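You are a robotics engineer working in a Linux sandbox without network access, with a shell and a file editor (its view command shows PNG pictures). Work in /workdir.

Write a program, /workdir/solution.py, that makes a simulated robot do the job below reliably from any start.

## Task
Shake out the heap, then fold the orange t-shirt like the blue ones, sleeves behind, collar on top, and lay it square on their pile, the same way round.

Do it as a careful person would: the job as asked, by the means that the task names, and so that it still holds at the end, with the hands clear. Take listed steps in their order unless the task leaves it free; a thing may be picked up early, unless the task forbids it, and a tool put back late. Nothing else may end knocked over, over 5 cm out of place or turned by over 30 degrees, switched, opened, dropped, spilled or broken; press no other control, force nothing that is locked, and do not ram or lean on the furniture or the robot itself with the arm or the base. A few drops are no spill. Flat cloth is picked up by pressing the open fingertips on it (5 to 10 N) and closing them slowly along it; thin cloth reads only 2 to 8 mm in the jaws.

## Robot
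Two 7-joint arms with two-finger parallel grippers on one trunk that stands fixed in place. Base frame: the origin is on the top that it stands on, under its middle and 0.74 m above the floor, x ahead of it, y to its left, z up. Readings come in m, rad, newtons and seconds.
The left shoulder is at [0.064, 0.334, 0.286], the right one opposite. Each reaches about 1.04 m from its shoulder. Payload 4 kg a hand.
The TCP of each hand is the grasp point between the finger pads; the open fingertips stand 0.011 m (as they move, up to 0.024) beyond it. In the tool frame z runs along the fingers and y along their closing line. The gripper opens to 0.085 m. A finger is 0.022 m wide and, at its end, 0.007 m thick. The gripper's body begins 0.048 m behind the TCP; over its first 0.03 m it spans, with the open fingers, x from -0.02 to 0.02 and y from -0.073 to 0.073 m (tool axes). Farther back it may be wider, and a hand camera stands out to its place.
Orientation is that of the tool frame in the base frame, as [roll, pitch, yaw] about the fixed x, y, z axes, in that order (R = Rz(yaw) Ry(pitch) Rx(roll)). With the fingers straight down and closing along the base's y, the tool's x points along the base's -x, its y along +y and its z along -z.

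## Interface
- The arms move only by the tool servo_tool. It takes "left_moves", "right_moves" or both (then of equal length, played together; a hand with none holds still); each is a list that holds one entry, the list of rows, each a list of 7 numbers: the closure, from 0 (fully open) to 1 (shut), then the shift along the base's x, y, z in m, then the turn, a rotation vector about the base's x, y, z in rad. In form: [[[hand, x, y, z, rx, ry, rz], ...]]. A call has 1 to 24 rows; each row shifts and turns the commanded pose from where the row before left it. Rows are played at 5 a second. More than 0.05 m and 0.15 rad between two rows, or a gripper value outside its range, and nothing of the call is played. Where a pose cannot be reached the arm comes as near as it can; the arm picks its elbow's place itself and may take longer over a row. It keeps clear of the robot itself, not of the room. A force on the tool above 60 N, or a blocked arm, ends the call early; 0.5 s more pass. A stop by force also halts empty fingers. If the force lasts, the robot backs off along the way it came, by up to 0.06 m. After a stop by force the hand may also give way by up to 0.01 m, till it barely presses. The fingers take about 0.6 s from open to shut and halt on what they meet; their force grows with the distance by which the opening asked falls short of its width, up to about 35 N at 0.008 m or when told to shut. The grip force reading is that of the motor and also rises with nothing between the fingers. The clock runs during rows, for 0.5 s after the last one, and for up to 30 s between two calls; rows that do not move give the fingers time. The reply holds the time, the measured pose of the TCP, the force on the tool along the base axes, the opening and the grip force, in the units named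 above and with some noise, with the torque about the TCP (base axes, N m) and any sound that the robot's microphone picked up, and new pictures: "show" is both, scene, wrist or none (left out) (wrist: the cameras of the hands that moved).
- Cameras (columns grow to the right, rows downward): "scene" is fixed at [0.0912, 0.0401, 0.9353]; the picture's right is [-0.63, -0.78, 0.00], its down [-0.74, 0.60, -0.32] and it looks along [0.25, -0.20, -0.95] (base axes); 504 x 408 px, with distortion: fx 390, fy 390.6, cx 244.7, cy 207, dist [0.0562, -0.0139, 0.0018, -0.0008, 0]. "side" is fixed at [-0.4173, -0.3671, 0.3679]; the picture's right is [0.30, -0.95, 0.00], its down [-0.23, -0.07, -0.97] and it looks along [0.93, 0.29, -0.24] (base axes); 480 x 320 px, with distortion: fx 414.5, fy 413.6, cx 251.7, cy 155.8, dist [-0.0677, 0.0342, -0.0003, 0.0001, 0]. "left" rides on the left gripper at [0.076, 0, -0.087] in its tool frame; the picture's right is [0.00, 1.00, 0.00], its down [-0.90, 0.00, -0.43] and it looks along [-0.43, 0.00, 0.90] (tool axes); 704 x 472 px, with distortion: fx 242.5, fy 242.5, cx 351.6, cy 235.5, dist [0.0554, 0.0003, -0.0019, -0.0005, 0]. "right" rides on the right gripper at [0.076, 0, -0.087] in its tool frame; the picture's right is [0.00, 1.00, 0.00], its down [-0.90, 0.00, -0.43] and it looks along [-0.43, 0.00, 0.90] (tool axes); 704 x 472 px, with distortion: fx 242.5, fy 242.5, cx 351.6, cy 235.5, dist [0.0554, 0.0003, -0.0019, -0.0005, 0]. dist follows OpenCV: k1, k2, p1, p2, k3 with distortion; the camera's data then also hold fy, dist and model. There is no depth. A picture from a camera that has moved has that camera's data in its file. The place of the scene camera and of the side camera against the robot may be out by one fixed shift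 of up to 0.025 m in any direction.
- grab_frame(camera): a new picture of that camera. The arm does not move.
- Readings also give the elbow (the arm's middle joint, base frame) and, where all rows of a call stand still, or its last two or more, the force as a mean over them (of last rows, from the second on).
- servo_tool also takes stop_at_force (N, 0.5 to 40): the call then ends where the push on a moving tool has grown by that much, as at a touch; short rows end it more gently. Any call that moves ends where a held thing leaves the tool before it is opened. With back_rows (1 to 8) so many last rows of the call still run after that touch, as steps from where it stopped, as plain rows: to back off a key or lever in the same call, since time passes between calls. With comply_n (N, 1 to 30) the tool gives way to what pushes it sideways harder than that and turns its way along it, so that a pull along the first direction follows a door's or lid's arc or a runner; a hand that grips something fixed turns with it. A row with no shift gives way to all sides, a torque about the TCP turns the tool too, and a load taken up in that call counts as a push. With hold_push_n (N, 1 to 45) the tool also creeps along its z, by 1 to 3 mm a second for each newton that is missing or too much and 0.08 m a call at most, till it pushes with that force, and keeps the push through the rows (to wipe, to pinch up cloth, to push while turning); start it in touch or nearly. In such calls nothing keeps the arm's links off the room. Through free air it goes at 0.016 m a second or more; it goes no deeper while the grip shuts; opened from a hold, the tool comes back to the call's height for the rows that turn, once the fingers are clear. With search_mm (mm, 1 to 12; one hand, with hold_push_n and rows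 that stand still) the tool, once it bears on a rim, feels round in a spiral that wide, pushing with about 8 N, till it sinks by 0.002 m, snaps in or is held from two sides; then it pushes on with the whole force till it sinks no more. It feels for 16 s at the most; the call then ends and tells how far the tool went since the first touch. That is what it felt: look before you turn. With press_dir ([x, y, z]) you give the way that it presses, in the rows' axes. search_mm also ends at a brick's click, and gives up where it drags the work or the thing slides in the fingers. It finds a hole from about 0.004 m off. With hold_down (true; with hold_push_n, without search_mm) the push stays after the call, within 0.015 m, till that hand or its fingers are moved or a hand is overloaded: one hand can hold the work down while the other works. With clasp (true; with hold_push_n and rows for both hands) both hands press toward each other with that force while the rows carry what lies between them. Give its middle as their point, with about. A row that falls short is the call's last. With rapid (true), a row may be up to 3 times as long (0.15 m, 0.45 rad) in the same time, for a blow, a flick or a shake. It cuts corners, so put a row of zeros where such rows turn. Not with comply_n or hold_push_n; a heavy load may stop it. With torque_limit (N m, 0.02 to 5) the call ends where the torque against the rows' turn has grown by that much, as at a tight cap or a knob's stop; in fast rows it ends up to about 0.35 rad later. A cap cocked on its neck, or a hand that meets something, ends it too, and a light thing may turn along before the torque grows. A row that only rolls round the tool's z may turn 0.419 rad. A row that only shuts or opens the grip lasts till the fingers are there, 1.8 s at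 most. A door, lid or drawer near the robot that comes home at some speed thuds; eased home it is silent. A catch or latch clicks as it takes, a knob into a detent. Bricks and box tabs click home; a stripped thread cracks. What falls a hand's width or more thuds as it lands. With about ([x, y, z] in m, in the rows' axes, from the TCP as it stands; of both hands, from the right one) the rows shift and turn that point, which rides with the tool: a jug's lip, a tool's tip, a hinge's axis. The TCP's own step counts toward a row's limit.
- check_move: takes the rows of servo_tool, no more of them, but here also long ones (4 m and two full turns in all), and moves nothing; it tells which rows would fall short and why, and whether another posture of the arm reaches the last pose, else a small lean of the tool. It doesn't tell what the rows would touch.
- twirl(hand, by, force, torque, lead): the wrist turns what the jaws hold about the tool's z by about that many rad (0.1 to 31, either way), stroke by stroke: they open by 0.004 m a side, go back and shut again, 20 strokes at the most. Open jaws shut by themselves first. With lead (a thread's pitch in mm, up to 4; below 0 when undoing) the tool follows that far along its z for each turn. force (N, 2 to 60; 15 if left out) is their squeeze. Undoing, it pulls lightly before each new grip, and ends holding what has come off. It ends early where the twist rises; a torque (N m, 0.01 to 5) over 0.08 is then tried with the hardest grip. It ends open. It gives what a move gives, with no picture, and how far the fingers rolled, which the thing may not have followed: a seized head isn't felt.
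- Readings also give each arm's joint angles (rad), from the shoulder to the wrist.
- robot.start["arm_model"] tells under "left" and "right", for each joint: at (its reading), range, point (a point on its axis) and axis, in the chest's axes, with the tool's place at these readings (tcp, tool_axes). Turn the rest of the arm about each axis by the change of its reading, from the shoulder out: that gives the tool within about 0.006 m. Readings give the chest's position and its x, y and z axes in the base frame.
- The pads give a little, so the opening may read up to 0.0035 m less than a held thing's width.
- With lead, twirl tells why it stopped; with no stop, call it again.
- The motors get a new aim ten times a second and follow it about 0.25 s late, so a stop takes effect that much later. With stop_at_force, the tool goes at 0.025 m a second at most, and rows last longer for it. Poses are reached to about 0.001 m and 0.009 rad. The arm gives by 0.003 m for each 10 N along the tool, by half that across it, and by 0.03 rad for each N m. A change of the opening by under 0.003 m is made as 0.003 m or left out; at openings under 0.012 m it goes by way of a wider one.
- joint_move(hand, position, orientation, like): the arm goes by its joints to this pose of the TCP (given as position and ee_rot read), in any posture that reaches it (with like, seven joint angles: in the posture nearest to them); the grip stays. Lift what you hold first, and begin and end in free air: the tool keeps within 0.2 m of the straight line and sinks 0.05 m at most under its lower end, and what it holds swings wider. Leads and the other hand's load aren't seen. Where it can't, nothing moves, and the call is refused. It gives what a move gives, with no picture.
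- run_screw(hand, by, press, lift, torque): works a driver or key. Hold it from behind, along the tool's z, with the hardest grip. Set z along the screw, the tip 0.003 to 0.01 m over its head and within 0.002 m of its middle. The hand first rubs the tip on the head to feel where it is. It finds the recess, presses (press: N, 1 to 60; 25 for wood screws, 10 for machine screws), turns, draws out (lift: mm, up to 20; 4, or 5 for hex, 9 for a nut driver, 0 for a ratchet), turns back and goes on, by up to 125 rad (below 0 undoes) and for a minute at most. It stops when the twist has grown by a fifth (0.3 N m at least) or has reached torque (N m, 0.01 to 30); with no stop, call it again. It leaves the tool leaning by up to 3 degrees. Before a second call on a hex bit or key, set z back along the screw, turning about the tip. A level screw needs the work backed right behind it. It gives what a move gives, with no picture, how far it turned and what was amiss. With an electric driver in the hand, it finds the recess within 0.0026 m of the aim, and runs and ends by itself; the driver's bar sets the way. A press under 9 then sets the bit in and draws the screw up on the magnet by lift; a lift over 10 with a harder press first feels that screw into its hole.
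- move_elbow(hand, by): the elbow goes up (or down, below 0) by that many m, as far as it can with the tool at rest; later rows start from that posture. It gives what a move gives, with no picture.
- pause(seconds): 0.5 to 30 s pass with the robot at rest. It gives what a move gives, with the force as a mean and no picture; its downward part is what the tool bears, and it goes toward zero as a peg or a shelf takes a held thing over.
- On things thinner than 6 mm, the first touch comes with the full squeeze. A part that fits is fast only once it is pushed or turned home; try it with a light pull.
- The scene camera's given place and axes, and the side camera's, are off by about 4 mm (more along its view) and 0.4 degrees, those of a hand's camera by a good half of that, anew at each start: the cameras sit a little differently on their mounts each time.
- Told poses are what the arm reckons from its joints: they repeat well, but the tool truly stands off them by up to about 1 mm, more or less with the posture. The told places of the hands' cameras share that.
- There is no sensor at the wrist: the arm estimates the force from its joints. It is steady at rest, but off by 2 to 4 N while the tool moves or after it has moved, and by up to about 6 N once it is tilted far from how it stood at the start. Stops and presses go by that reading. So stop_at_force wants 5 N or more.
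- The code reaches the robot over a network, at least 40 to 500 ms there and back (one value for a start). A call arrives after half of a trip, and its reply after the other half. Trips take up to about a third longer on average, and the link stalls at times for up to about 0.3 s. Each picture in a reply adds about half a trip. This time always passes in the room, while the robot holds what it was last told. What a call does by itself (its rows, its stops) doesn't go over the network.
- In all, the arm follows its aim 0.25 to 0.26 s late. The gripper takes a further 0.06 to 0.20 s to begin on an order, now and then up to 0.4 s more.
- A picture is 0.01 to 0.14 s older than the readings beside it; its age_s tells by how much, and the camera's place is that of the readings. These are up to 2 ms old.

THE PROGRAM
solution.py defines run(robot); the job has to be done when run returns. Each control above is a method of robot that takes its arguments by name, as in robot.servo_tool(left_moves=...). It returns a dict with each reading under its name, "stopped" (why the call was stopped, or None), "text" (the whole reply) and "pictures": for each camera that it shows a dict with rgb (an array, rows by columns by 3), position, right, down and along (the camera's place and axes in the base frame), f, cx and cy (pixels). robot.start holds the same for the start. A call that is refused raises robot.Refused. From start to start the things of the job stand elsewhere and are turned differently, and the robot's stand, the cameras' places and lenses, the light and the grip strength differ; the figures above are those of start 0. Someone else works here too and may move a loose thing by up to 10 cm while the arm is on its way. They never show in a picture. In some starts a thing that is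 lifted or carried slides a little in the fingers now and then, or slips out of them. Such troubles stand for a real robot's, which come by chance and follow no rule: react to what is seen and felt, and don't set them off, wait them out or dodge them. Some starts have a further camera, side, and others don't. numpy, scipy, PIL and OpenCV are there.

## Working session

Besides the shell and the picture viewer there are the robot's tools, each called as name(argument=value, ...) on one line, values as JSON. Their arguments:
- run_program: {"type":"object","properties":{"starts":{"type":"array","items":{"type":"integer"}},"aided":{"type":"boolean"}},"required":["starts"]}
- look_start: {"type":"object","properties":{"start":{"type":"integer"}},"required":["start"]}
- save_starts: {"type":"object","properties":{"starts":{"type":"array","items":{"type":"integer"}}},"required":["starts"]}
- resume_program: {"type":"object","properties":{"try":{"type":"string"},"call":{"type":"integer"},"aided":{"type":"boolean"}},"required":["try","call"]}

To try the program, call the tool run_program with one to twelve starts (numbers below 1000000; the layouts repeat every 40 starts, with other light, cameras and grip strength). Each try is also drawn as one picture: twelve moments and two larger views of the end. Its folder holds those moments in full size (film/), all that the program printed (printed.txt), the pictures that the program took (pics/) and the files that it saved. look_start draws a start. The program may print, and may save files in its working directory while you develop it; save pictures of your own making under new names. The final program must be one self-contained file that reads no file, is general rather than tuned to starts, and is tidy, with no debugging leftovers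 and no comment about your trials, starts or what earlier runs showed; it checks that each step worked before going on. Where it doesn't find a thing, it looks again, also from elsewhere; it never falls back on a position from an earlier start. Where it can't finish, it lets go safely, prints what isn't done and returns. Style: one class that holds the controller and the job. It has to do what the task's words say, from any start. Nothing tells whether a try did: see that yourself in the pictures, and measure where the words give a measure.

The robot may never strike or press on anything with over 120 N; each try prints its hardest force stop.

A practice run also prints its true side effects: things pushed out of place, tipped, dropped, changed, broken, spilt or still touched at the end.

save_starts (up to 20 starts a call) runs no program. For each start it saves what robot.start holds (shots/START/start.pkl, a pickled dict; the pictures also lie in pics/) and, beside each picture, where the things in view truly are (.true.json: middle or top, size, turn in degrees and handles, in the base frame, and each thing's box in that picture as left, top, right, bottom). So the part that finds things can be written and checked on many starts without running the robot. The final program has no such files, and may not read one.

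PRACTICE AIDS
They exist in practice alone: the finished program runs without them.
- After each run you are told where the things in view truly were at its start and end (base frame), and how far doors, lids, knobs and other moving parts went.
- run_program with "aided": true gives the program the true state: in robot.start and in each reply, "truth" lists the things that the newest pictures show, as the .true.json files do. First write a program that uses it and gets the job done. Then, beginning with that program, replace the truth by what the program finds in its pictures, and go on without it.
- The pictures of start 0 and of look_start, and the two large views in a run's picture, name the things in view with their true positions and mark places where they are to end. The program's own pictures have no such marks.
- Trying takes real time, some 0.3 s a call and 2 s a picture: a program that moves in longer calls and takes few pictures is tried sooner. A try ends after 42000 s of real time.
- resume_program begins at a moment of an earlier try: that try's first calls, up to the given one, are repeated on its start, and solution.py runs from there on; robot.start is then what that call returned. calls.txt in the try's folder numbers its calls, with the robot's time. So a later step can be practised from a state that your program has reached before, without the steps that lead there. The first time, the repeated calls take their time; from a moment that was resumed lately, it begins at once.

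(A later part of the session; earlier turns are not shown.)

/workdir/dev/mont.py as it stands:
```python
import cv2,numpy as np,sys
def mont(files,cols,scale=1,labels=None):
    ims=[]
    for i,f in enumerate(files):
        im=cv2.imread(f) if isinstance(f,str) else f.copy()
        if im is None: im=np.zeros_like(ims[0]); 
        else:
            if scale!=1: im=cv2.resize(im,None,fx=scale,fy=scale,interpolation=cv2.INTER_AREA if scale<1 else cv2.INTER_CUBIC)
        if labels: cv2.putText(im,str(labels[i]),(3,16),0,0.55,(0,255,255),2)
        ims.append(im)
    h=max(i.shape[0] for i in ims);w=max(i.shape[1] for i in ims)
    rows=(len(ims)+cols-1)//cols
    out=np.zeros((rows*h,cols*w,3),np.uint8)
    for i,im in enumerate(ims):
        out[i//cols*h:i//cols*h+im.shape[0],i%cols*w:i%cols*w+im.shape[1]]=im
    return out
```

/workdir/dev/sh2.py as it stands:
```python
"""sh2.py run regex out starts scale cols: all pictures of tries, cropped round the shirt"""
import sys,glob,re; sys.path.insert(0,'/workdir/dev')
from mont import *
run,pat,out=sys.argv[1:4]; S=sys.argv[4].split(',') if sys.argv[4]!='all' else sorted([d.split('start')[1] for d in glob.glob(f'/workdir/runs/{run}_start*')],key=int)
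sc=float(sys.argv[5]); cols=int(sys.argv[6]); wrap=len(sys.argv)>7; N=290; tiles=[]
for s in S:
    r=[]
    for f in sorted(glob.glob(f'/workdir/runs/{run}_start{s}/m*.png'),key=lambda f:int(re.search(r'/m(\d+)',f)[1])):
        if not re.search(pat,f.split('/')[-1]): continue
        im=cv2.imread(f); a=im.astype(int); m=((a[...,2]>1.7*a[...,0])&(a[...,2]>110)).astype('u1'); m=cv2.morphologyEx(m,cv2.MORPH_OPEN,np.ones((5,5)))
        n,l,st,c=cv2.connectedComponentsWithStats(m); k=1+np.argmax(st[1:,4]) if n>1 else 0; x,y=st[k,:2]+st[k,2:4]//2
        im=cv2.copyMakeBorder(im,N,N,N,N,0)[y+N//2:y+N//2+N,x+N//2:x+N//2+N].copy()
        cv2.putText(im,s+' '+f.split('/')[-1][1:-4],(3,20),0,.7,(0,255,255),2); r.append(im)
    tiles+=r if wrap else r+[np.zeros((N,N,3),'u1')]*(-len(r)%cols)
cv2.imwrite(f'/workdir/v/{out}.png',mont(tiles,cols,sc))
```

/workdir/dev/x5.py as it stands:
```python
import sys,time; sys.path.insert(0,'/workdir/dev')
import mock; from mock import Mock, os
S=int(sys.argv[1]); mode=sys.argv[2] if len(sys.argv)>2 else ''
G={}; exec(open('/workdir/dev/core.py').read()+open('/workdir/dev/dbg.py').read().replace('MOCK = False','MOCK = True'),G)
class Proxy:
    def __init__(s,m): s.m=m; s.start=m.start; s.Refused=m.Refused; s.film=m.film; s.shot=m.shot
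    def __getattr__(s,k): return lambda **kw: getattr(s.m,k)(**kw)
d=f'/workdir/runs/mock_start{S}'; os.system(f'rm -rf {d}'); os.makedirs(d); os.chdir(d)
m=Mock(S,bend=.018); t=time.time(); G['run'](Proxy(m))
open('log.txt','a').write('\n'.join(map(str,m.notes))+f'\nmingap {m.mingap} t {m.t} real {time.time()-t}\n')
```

```bash
cd /workdir; export OMP_NUM_THREADS=1; (timeout 570 python3 dev/x5.py 29 &  timeout 570 python3 dev/x5.py 12; wait); grep -v 'joint_move\|truth\|pinched\|laid' runs/mock_start29/log.txt runs/mock_start12/log.txt -h | cut -c1-170; python3 dev/sh2.py mock . a 12,29 .6 11
```

```text
   pile [0.411 0.053] 146.0 [0.196 0.236]
[26s 8 #11] surveyed l [0.391, 0.086, 0.393] F[1.1, -0.9, 0.3] w0.085 r [0.36, -0.5, 0.33] F[-0.6, 0.4, -0.1] w0.085
   table 0.526
[37s 9 #15] looked heap l [0.059, -0.075, 0.448] F[-0.0, 0.2, 0.1] w0.085 r [0.36, -0.5, 0.33] F[-0.2, 0.0, -0.6] w0.085
   plan 10.0 (0.9s) [[0.107, -0.276]] {'l': [0.11, -0.26, 0.03, 1.16, 0.14, 0.33]} ([0.26, 0.24], 75, 1)
[80s 69 #30] looked rope l [0.36, 0.5, 0.33] F[1.9, -1.0, -0.8] w0.085 r [0.203, 0.033, 0.463] F[1.0, 0.4, 1.0] w0.085
   plan 3.0 (0.1s) [[0.147, -0.033]] {'r': [0.15, -0.04, 0.03, -1.29, 0.03, -0.12]} ([0.31, -0.25], -67, 1)
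[122s 92 #45] looked rope l [0.224, -0.05, 0.463] F[-2.3, 1.0, 1.2] w0.085 r [0.36, -0.5, 0.33] F[-1.1, -1.1, -0.1] w0.085
   plan 5.7 (3.1s) [[0.299, -0.261], [0.197, 0.124]] {'r': [0.3, -0.26, 0.03, -0.89, 0.08, -0.09], 'l': [0.2, 0.12, 0.03, -1.49, 0.01, -0.12]} ([0.31, 0.02], 59, -1)
[139s 110 #54] stretched 0.398 -> 0.410 l [-0.011, -0.128, 0.35] F[3.8, -2.6, -1.8] w0.005 r [0.345, -0.334, 0.35] F[-3.9, 1.9, 1.6] w0.005
[161s 127 #64] looked diam l [0.36, 0.5, 0.33] F[0.4, 1.0, -0.4] w0.085 r [0.376, -0.057, 0.463] F[-0.1, 1.4, -0.1] w0.085
   shape 0.75 None [False, True, True, True]
   plan 2.1 (0.2s) [[0.258, -0.189]] {'r': [0.26, -0.19, 0.03, -1.93, 0.04, 0.11]} ([0.31, -0.25], -67, 1)
[205s 158 #79] looked rope l [0.224, -0.05, 0.463] F[0.2, -0.1, 0.5] w0.085 r [0.36, -0.5, 0.33] F[-1.5, -0.1, 1.4] w0.085
   plan 8.2 (0.3s) [[0.295, -0.25], [0.096, 0.077]] {'r': [0.3, -0.25, 0.03, -1.06, 0.06, -0.1], 'l': [0.1, 0.08, 0.03, -0.08, 0.36, -0.03]} ([0.31, 0.02], 59, -1)
[223s 190 #90] stretched 0.381 -> 0.417 l [-0.014, -0.127, 0.35] F[3.1, -2.6, -0.2] w0.005 r [0.347, -0.335, 0.35] F[-4.4, 1.0, -2.9] w0.005
[245s 212 #100] looked diam l [0.36, 0.5, 0.33] F[-0.2, 0.3, -0.8] w0.085 r [0.358, -0.06, 0.463] F[0.7, 0.3, -0.0] w0.085
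   shape 0.83 None [True, True, True, True]
   plan 2.1 (0.2s) [[0.257, -0.203]] {'r': [0.26, -0.2, 0.03, -1.87, 0.04, 0.11]} ([0.31, -0.25], -67, 1)
[290s 240 #115] looked rope l [0.224, -0.05, 0.463] F[-1.2, 0.6, -0.0] w0.085 r [0.36, -0.5, 0.33] F[-0.1, 1.3, -0.5] w0.085
   plan 5.7 (0.1s) [[0.101, 0.018]] {'r': [0.12, 0.01, 0.03, -0.06, 0.36, -0.02]} ([0.31, -0.25], -67, 1)
[352s 328 #135] looked rope l [0.36, 0.5, 0.33] F[0.1, 0.1, -0.6] w0.085 r [0.256, -0.151, 0.463] F[-0.4, 0.8, 0.9] w0.085
   plan 1.9 (0.1s) [[0.213, 0.032]] {'r': [0.21, 0.03, 0.03, 1.77, -0.0, 0.0]} ([0.31, -0.25], -67, 1)
[396s 372 #150] looked rope l [0.224, -0.05, 0.463] F[-0.5, 1.3, 0.2] w0.085 r [0.36, -0.5, 0.33] F[1.2, 0.5, -0.5] w0.085
   plan 7.9 (0.4s) [[0.287, -0.266], [0.124, 0.031]] {'r': [0.29, -0.27, 0.03, -1.12, 0.11, -0.22], 'l': [0.13, 0.03, 0.03, -0.05, 0.24, -0.01]} ([0.31, 0.02], 59, -1)
[411s 392 #158] stretched 0.342 -> 0.342 l [0.019, -0.146, 0.35] F[3.9, -2.7, 0.2] w0.005 r [0.315, -0.317, 0.35] F[-3.0, 2.2, 0.5] w0.005
[429s 416 #165] looked diam l [0.36, 0.5, 0.33] F[-1.5, 1.0, -0.4] w0.085 r [0.247, -0.092, 0.463] F[-0.3, -0.6, 1.3] w0.085
   shape 0.52 None [False, False, False, False]
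   plan 1.9 (0.0s) [[0.158, -0.042]] {'r': [0.16, -0.04, 0.03, 1.01, 0.0, 0.0]} ([0.31, -0.25], -67, 1)
[472s 451 #180] looked rope l [0.224, -0.05, 0.463] F[0.4, -0.5, 0.6] w0.085 r [0.36, -0.5, 0.33] F[0.1, -0.2, 0.8] w0.085
   plan 1.9 (0.1s) [[0.18, -0.032]] {'r': [0.18, -0.03, 0.03, -0.68, 0.0, -0.0]} ([0.31, -0.25], -67, 1)
[534s 502 #200] looked rope l [0.36, 0.5, 0.33] F[0.6, -0.3, 0.5] w0.085 r [0.275, -0.191, 0.463] F[0.1, 0.7, -0.0] w0.085
[534s 502 #200] SETBACK the shirt does not come open l [0.36, 0.5, 0.33] F[0.6, -0.3, 0.5] w0.085 r [0.275, -0.191, 0.463] F[0.1, 0.7, -0.0] w0.085
[539s 502 #204] looked again l [0.36, 0.5, 0.33] F[-0.2, 0.4, -0.7] w0.085 r [0.274, -0.188, 0.463] F[-0.1, 1.6, 0.4] w0.085
   plan 1.9 (0.1s) [[0.353, -0.078]] {'r': [0.35, -0.08, 0.03, 0.64, 0.0, 0.0]} ([0.31, -0.25], -67, 1)
[583s 552 #219] looked rope l [0.224, -0.05, 0.463] F[-0.6, 0.6, -0.5] w0.085 r [0.36, -0.5, 0.33] F[-0.4, -0.9, 0.2] w0.085
   plan 1.9 (0.1s) [[0.179, 0.07]] {'r': [0.18, 0.07, 0.03, 1.54, 0.0, 0.0]} ([0.31, -0.25], -67, 1)
   pile [ 0.448 -0.005] 140.1 [0.196 0.236]
[26s 9 #11] surveyed l [0.434, -0.01, 0.393] F[1.4, -0.9, 0.5] w0.085 r [0.36, -0.5, 0.33] F[-0.2, -0.8, 0.1] w0.085
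   table 0.639
[30s 10 #14] looked heap l [0.13, -0.121, 0.448] F[-0.6, -0.7, -1.2] w0.085 r [0.36, -0.5, 0.33] F[0.3, 0.1, -0.0] w0.085
   plan 1.7 (1.3s) [[0.223, -0.298]] {'l': [0.22, -0.3, 0.03, -1.12, 0.0, -0.0]} ([0.36, -0.3], -59, 1)
[73s 50 #29] looked rope l [0.36, 0.5, 0.33] F[-1.7, 1.9, 1.4] w0.085 r [0.246, -0.111, 0.463] F[-0.2, 0.1, 0.8] w0.085
   plan 0.8 (0.0s) [[0.225, 0.048]] {'r': [0.22, 0.05, 0.03, 2.02, -0.0, 0.0]} ([0.33, -0.36], -67, 1)
[111s 76 #44] looked rope l [0.36, 0.5, 0.33] F[-0.3, 1.0, 0.0] w0.085 r [0.24, -0.162, 0.463] F[-0.8, -0.1, 0.1] w0.085
   plan 1.6 (4.1s) [[0.312, -0.384], [0.163, 0.059]] {'r': [0.31, -0.38, 0.03, -1.36, 0.0, -0.0], 'l': [0.16, 0.06, 0.03, -1.18, 0.0, -0.0]} ([0.12, -0.28], -142, 1)
[141s 85 #55] stretched 0.468 -> 0.480 l [0.204, 0.083, 0.35] F[2.1, -2.2, 1.0] w0.005 r [0.496, -0.298, 0.35] F[-0.9, 1.2, 1.0] w0.005
[167s 90 #63] looked diam l [0.36, 0.5, 0.33] F[0.5, -0.3, 0.9] w0.085 r [0.216, -0.21, 0.463] F[-2.2, -0.3, -0.3] w0.085
   shape 0.98 None [True, False, True, True]
   plan 2.2 (2.3s) [[0.278, -0.06], [0.275, -0.428]] {'l': [0.28, -0.06, 0.03, 1.12, 0.0, 0.0], 'r': [0.28, -0.43, 0.03, -0.57, 0.1, -0.06]} ([0.34, -0.06], 45, 1)
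[191s 108 #73] stretched 0.370 -> 0.358 l [-0.009, -0.16, 0.38] F[4.2, -4.9, -1.8] w0.005 r [0.244, -0.413, 0.38] F[-3.9, 4.9, -0.8] w0.005
[216s 125 #81] looked sleeves l [0.36, 0.5, 0.33] F[0.1, -0.4, -0.2] w0.085 r [0.242, -0.162, 0.463] F[-0.9, 1.0, 0.6] w0.085
   shape 0.97 None [True, True, True, True]
   plan 18.4 (2.0s) [[0.061, -0.184], [0.237, -0.375]] {'l': [0.06, -0.18, 0.03, -3.97, -0.0, 0.0], 'r': [0.24, -0.38, 0.03, -0.83, 0.24, -0.26]} ([0.1, -0.06], 142, -1)
[248s 134 #92] stretched 0.267 -> 0.262 l [0.517, -0.212, 0.48] F[-3.4, -4.2, 1.3] w0.005 r [0.357, -0.419, 0.48] F[3.1, 3.5, -0.5] w0.005
[276s 141 #100] looked flat l [0.36, 0.5, 0.33] F[1.0, -0.3, -0.0] w0.085 r [0.252, -0.178, 0.463] F[-0.3, 1.1, 0.2] w0.085
   flat [ 0.071 -0.026] -37.8 0.96 -0.158 0.224
   plan 19.0 (0.5s) [[0.159, 0.043], [0.008, -0.145]] {'l': [0.16, 0.05, 0.03, 0.83, 0.08, 0.09], 'r': [0.01, -0.14, 0.03, 3.98, 0.24, 0.27]} ([0.1, -0.06], 142, -1)
[301s 148 #109] stretched 0.236 -> 0.236 l [0.509, -0.222, 0.48] F[-2.4, -3.2, 0.7] w0.005 r [0.366, -0.41, 0.48] F[1.8, 2.5, 2.0] w0.005
[322s 156 #116] looked flat l [0.36, 0.5, 0.33] F[0.3, -0.2, -0.7] w0.085 r [0.252, -0.178, 0.463] F[-0.5, 0.6, -0.7] w0.085
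   flat [ 0.09  -0.042] -37.8 1.0 -0.159 0.224
   plan 18.5 (0.8s) [[0.189, 0.047], [0.029, -0.16]] {'l': [0.19, 0.05, 0.03, 0.88, 0.08, 0.09], 'r': [0.03, -0.15, 0.03, 4.02, 0.23, 0.28]} ([0.1, -0.06], 142, -1)
[349s 170 #127] stretched 0.256 -> 0.265 l [0.518, -0.211, 0.48] F[-1.4, -4.9, 1.0] w0.005 r [0.357, -0.421, 0.48] F[2.2, 4.5, -0.7] w0.005
[370s 180 #134] looked flat l [0.36, 0.5, 0.33] F[0.7, -1.6, -0.5] w0.085 r [0.252, -0.178, 0.463] F[-0.8, -0.9, -0.7] w0.085
   flat [ 0.076 -0.042] -38.5 1.0 -0.162 0.195
   plan 1.9 (0.1s) [[0.011, -0.156], [0.23, -0.38]] {'l': [0.01, -0.16, 0.03, -0.67, 0.0, -0.0], 'r': [0.24, -0.39, 0.03, -0.67, 0.28, -0.22]} None
[414s 188 #149] looked side l [0.36, 0.5, 0.33] F[-1.0, 1.0, 0.5] w0.085 r [0.238, -0.176, 0.463] F[0.9, 0.6, 0.4] w0.085
   extent [-0.162 -0.012] [0.097 0.416]
   plan 7.9 (0.2s) [[0.175, 0.046], [0.426, -0.148]] {'l': [0.17, 0.05, 0.03, -0.67, 0.0, -0.0], 'r': [0.41, -0.17, 0.03, 2.77, -0.0, 0.0]} None
[456s 198 #164] looked side l [0.36, 0.5, 0.33] F[-0.3, 1.7, -0.1] w0.085 r [0.238, -0.176, 0.463] F[0.1, 1.0, 0.4] w0.085
   extent [-0.122 -0.008] [0.116 0.415]
   plan 0.0 (0.0s) [[0.413, -0.187]] {'l': [0.41, -0.19, 0.03, -0.67, 0.0, -0.0]} None
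[492s 204 #177] looked side l [0.36, 0.5, 0.33] F[0.6, 0.1, 1.9] w0.085 r [0.238, -0.176, 0.463] F[-1.3, 0.2, 0.7] w0.085
   extent [-0.125 -0.003] [0.232 0.414]
   plan 0.0 (0.0s) [[0.414, -0.187]] {'l': [0.41, -0.19, 0.03, -0.67, 0.0, -0.0]} None
[528s 209 #190] looked side l [0.36, 0.5, 0.33] F[-0.2, 1.5, 0.1] w0.085 r [0.238, -0.176, 0.463] F[0.5, -0.6, -1.4] w0.085
   extent [-0.126 -0.004] [0.232 0.415]
[528s 209 #190] SETBACK a side does not stay folded l [0.36, 0.5, 0.33] F[-0.2, 1.5, 0.1] w0.085 r [0.238, -0.176, 0.463] F[0.5, -0.6, -1.4] w0.085
[533s 209 #194] looked again l [0.36, 0.5, 0.33] F[0.4, -0.8, -0.4] w0.085 r [0.215, -0.211, 0.463] F[0.2, 1.4, -0.1] w0.085
   plan 1.1 (0.1s) [[-0.004, -0.157]] {'l': [-0.0, -0.16, 0.03, -3.09, -0.0, -0.0]} ([0.33, -0.35], -67, 1)
[579s 225 #209] looked rope l [0.36, 0.5, 0.33] F[-0.7, 0.1, 0.3] w0.085 r [0.24, -0.146, 0.463] F[0.3, 0.2, -0.0] w0.085
   plan 1.5 (0.0s) [[0.115, 0.076]] {'r': [0.11, 0.08, 0.03, 2.01, -0.05, 0.11]} ([0.33, -0.36], -67, 1)
[624s 250 #225] looked rope l [0.36, 0.5, 0.33] F[2.1, -0.1, -0.7] w0.085 r [0.24, -0.162, 0.463] F[-1.4, -0.8, -1.4] w0.085
   plan 1.4 (0.1s) [[0.338, -0.349], [0.142, 0.072]] {'r': [0.34, -0.35, 0.03, -0.82, 0.0, -0.0], 'l': [0.14, 0.07, 0.03, -1.13, 0.0, -0.0]} ([0.12, -0.28], -142, 1)
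[654s 261 #236] stretched 0.464 -> 0.476 l [0.205, 0.081, 0.35] F[1.9, -3.7, -0.6] w0.005 r [0.495, -0.296, 0.35] F[-3.0, 2.5, 0.6] w0.005
[680s 272 #244] looked diam l [0.36, 0.5, 0.33] F[0.5, 1.5, 1.4] w0.085 r [0.216, -0.21, 0.463] F[2.4, -0.3, 0.1] w0.085
   shape 0.96 None [True, True, True, True]
   plan 2.2 (0.1s) [[0.263, -0.091], [0.276, -0.428]] {'l': [0.26, -0.09, 0.03, 1.04, 0.0, 0.0], 'r': [0.28, -0.43, 0.03, -0.46, 0.11, -0.05]} ([0.34, -0.06], 45, 1)
[703s 299 #254] stretched 0.339 -> 0.333 l [-0.0, -0.168, 0.38] F[3.6, -4.5, -0.1] w0.005 r [0.235, -0.404, 0.38] F[-4.3, 3.6, 0.2] w0.005
[721s 322 #261] looked sleeves l [0.36, 0.5, 0.33] F[-0.1, 0.3, 0.0] w0.085 r [0.242, -0.162, 0.463] F[-0.0, -0.3, -0.6] w0.085
   shape 0.97 True [True, True, True, True]
   plan 18.7 (0.6s) [[0.253, -0.384], [0.063, -0.21]] {'r': [0.26, -0.39, 0.03, -0.75, 0.18, -0.16], 'l': [0.06, -0.21, 0.03, -3.89, -0.09, 0.08]} ([0.18, -0.17], -97, -1
[756s 336 #273] stretched 0.266 -> 0.251 l [0.363, 0.228, 0.48] F[-7.5, 0.6, 1.6] w0.005 r [0.114, 0.261, 0.48] F[6.9, -1.2, 0.4] w0.005
[784s 349 #281] looked flat l [0.205, 0.017, 0.463] F[-0.3, 0.0, -0.2] w0.085 r [0.36, -0.5, 0.33] F[0.0, -0.1, -1.0] w0.085
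   flat [ 0.156 -0.21 ] 81.2 0.94 -0.183 0.157
   plan 17.2 (0.6s) [[0.083, -0.178], [0.256, -0.189]] {'l': [0.08, -0.18, 0.03, -3.21, -0.12, 0.01], 'r': [0.26, -0.19, 0.03, -0.06, 0.12, -0.01]} ([0.1, -0.06], 142, -1
[816s 355 #292] stretched 0.178 -> 0.172 l [0.489, -0.248, 0.48] F[-4.6, -4.7, -0.4] w0.005 r [0.385, -0.384, 0.48] F[3.4, 4.7, -0.0] w0.005
[836s 363 #299] looked flat l [0.36, 0.5, 0.33] F[-1.0, -0.0, 0.8] w0.085 r [0.251, -0.178, 0.463] F[-1.2, -0.9, -1.6] w0.085
   flat [ 0.068 -0.053] -38.3 0.89 -0.187 0.231
   plan 18.9 (0.5s) [[0.149, 0.014], [0.042, -0.153]] {'l': [0.15, 0.02, 0.03, 0.92, 0.14, 0.19], 'r': [0.05, -0.15, 0.03, 4.07, 0.22, 0.29]} ([0.1, -0.06], 142, -1)
[864s 375 #310] stretched 0.196 -> 0.204 l [0.499, -0.235, 0.48] F[-3.3, -3.7, 0.1] w0.005 r [0.375, -0.396, 0.48] F[3.3, 3.8, -0.4] w0.005
[884s 382 #317] looked flat l [0.36, 0.5, 0.33] F[-0.8, -0.1, -2.5] w0.085 r [0.252, -0.178, 0.463] F[0.8, -0.8, 0.1] w0.085
   flat [ 0.088 -0.035] -42.2 1.0 -0.179 0.212
   plan 15.8 (0.0s) [[0.026, -0.152], [0.146, -0.33]] {'r': [0.03, -0.14, 0.03, -0.84, -0.16, 0.18], 'l': [0.16, -0.32, 0.03, -0.44, 0.22, -0.1]} None
[922s 388 #331] looked side l [0.36, 0.5, 0.33] F[0.5, 0.3, 0.3] w0.085 r [0.24, -0.178, 0.463] F[0.8, -0.1, 1.2] w0.085
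   extent [-0.18  -0.027] [0.099 0.401]
   plan 39.9 (0.1s) [[0.194, 0.05], [0.43, -0.14]] {'l': [0.19, 0.05, 0.03, -0.74, 0.0, -0.0], 'r': [0.41, -0.16, 0.03, 2.11, -0.0, 0.0]} None
[965s 394 #346] looked side l [0.36, 0.5, 0.33] F[1.0, -0.6, -0.5] w0.085 r [0.24, -0.178, 0.463] F[-0.4, 0.4, 0.2] w0.085
   extent [-0.09  -0.016] [0.16  0.406]
   plan 4.2 (0.1s) [[0.137, -0.003], [0.016, -0.136]] {'l': [0.14, 0.0, 0.03, 0.73, 0.18, 0.16], 'r': [0.02, -0.13, 0.03, 0.63, 0.29, 0.21]} None
[1008s 403 #361] looked half l [0.36, 0.5, 0.33] F[-0.1, 0.7, -1.5] w0.085 r [0.318, -0.249, 0.463] F[0.1, -0.5, -1.4] w0.085
   extent [-0.129  0.193] [0.164 0.417]
[1008s 403 #361] SETBACK the folded shirt has the wrong size l [0.36, 0.5, 0.33] F[-0.1, 0.7, -1.5] w0.085 r [0.318, -0.249, 0.463] F[0.1, -0.5, -1.4] w0.085
[1013s 403 #365] looked again l [0.36, 0.5, 0.33] F[0.2, -0.1, 1.3] w0.085 r [0.293, -0.254, 0.463] F[-0.9, 1.6, -0.5] w0.085
   plan 2.3 (0.1s) [[0.148, -0.291]] {'l': [0.15, -0.29, 0.03, 0.21, 0.23, 0.05]} ([0.36, -0.3], -59, 1)
[1044s 431 #378] looked rope l [0.36, 0.5, 0.33] F[0.1, 0.1, 0.3] w0.085 r [0.246, -0.111, 0.463] F[-0.7, 0.1, -0.2] w0.085
   plan 0.8 (0.0s) [[0.169, -0.001]] {'r': [0.17, -0.0, 0.03, 2.0, -0.0, 0.0]} ([0.33, -0.36], -67, 1)
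[1089s 445 #394] looked rope l [0.36, 0.5, 0.33] F[-0.5, -0.8, 0.2] w0.085 r [0.24, -0.162, 0.463] F[-0.5, -0.6, -0.5] w0.085
   plan 7.9 (0.3s) [[0.313, -0.382], [0.107, 0.043]] {'r': [0.31, -0.38, 0.03, -0.73, 0.0, -0.0], 'l': [0.12, 0.04, 0.03, -0.3, 0.46, -0.14]} ([0.33, -0.06], 45, -1)
[1119s 455 #405] stretched 0.465 -> 0.460 l [-0.04, -0.102, 0.35] F[4.5, -3.3, -1.1] w0.005 r [0.285, -0.428, 0.35] F[-4.2, 2.5, 0.9] w0.005
[1144s 467 #413] looked diam l [0.36, 0.5, 0.33] F[0.1, -0.3, -0.1] w0.085 r [0.237, -0.151, 0.463] F[0.1, -0.7, 0.1] w0.085
   shape 0.67 None [True, True, True, False]
   plan 1.1 (0.1s) [[0.205, -0.137]] {'l': [0.21, -0.14, 0.03, -2.35, -0.0, -0.0]} ([0.33, -0.35], -67, 1)
[1189s 494 #428] looked rope l [0.36, 0.5, 0.33] F[0.1, 1.4, 0.2] w0.085 r [0.24, -0.146, 0.463] F[-0.4, -0.2, -0.4] w0.085
   plan 7.5 (0.0s) [[0.308, -0.03]] {'r': [0.31, -0.04, 0.03, 0.92, 0.0, 0.0]} ([0.33, -0.36], -67, 1)
[1225s 525 #442] looked rope l [0.36, 0.5, 0.33] F[-0.5, -0.3, 0.4] w0.085 r [0.24, -0.162, 0.463] F[0.2, -0.1, 0.2] w0.085
   plan 1.7 (0.1s) [[0.337, -0.375], [0.199, 0.031]] {'r': [0.34, -0.37, 0.03, -1.01, 0.0, -0.0], 'l': [0.2, 0.03, 0.03, -1.28, 0.0, -0.0]} ([0.12, -0.28], -142, 1)
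[1255s 548 #453] stretched 0.428 -> 0.440 l [0.216, 0.067, 0.35] F[1.8, -3.5, -0.3] w0.005 r [0.484, -0.282, 0.35] F[-1.9, 3.1, -0.2] w0.005
```

View /workdir/v/a.png

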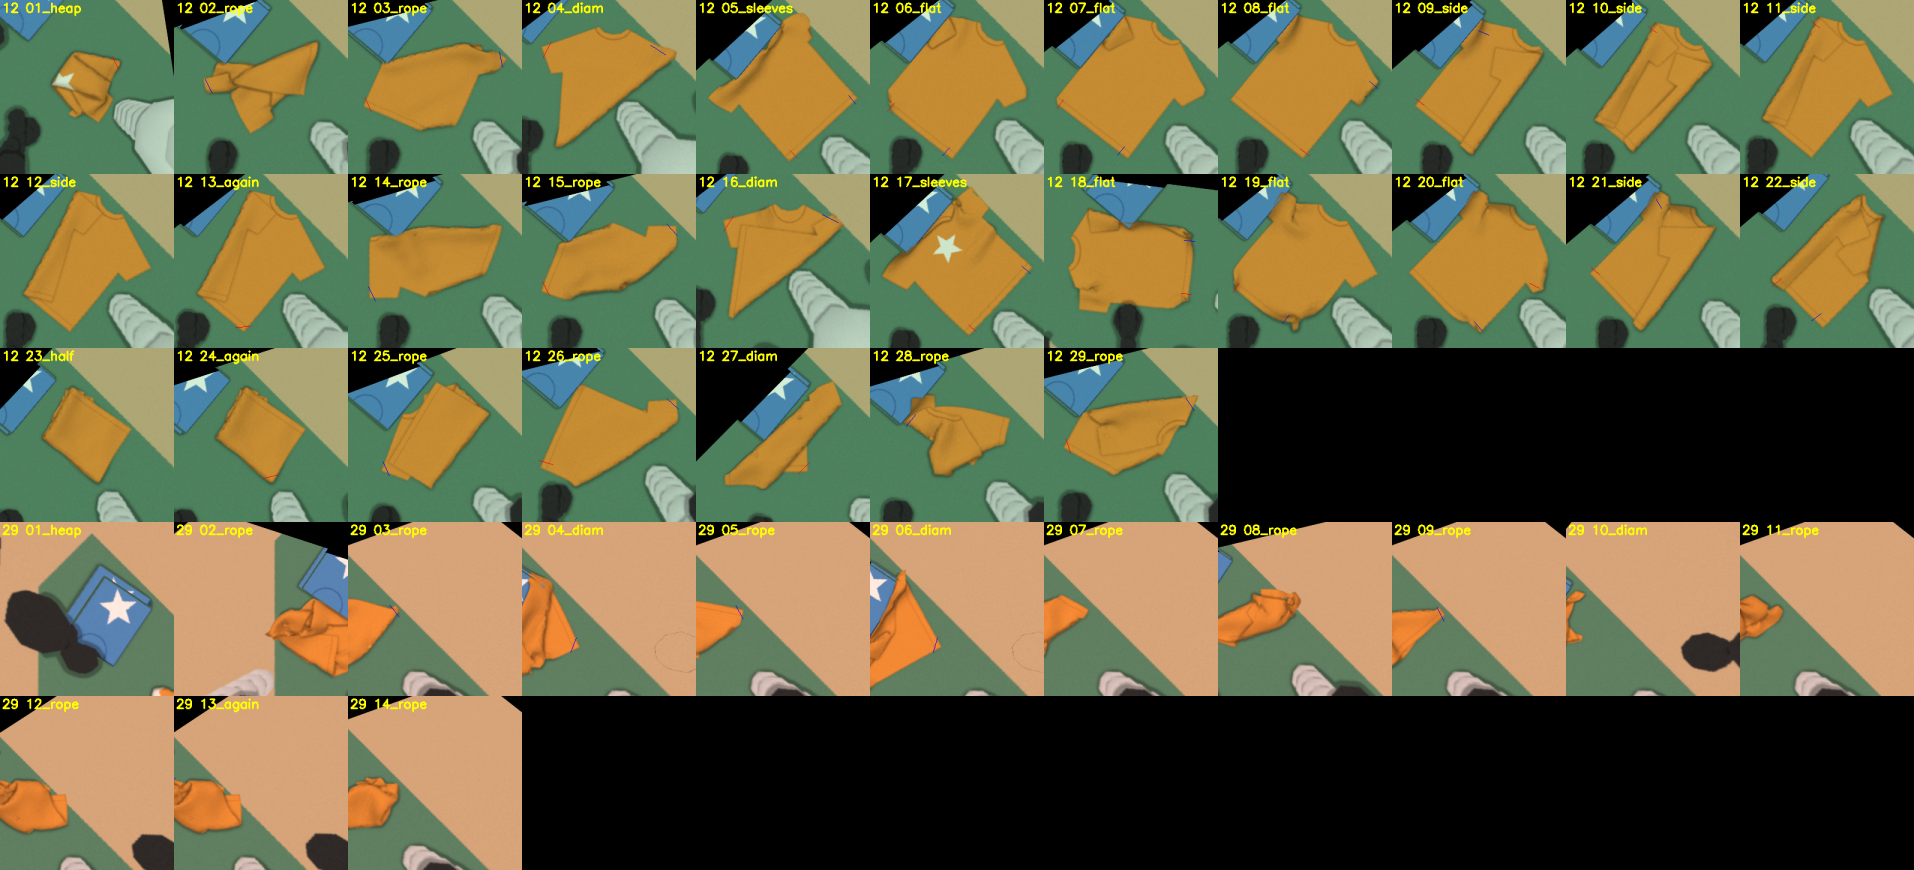

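```bash
cd /workdir; ls; ls dev dev/p; wc -l dev/p/*.py dev/dbg.py
```

```text
dev
pics
runs
shots
solution.py
start0
v
dev:
base.py
base2.py
build.py
cloth.py
core.py
dbg.py
e1.py
e2.py
e3.py
e4.py
geo.py
heap0.npy
heap12.npy
heap3.npy
heap6.npy
heap7.npy
jit.py
k1.py
k1.sh
kin.py
lay.pkl
mock.py
mock0.py
mont.py
p
sh2.py
sheet.py
t1.py
t2.py
t3.py
t4.py
t5.py
v1.py
vis.py
x1.py
x2.py
x3.py
x4.py
x5.py

dev/p:
1_head.py
2_motion.py
3_vision.py
4_plan.py
5_hand.py
6_job.py
  225 dev/p/1_head.py
  234 dev/p/2_motion.py
  301 dev/p/3_vision.py
  155 dev/p/4_plan.py
  158 dev/p/5_hand.py
  252 dev/p/6_job.py
  104 dev/dbg.py
 1429 total
```

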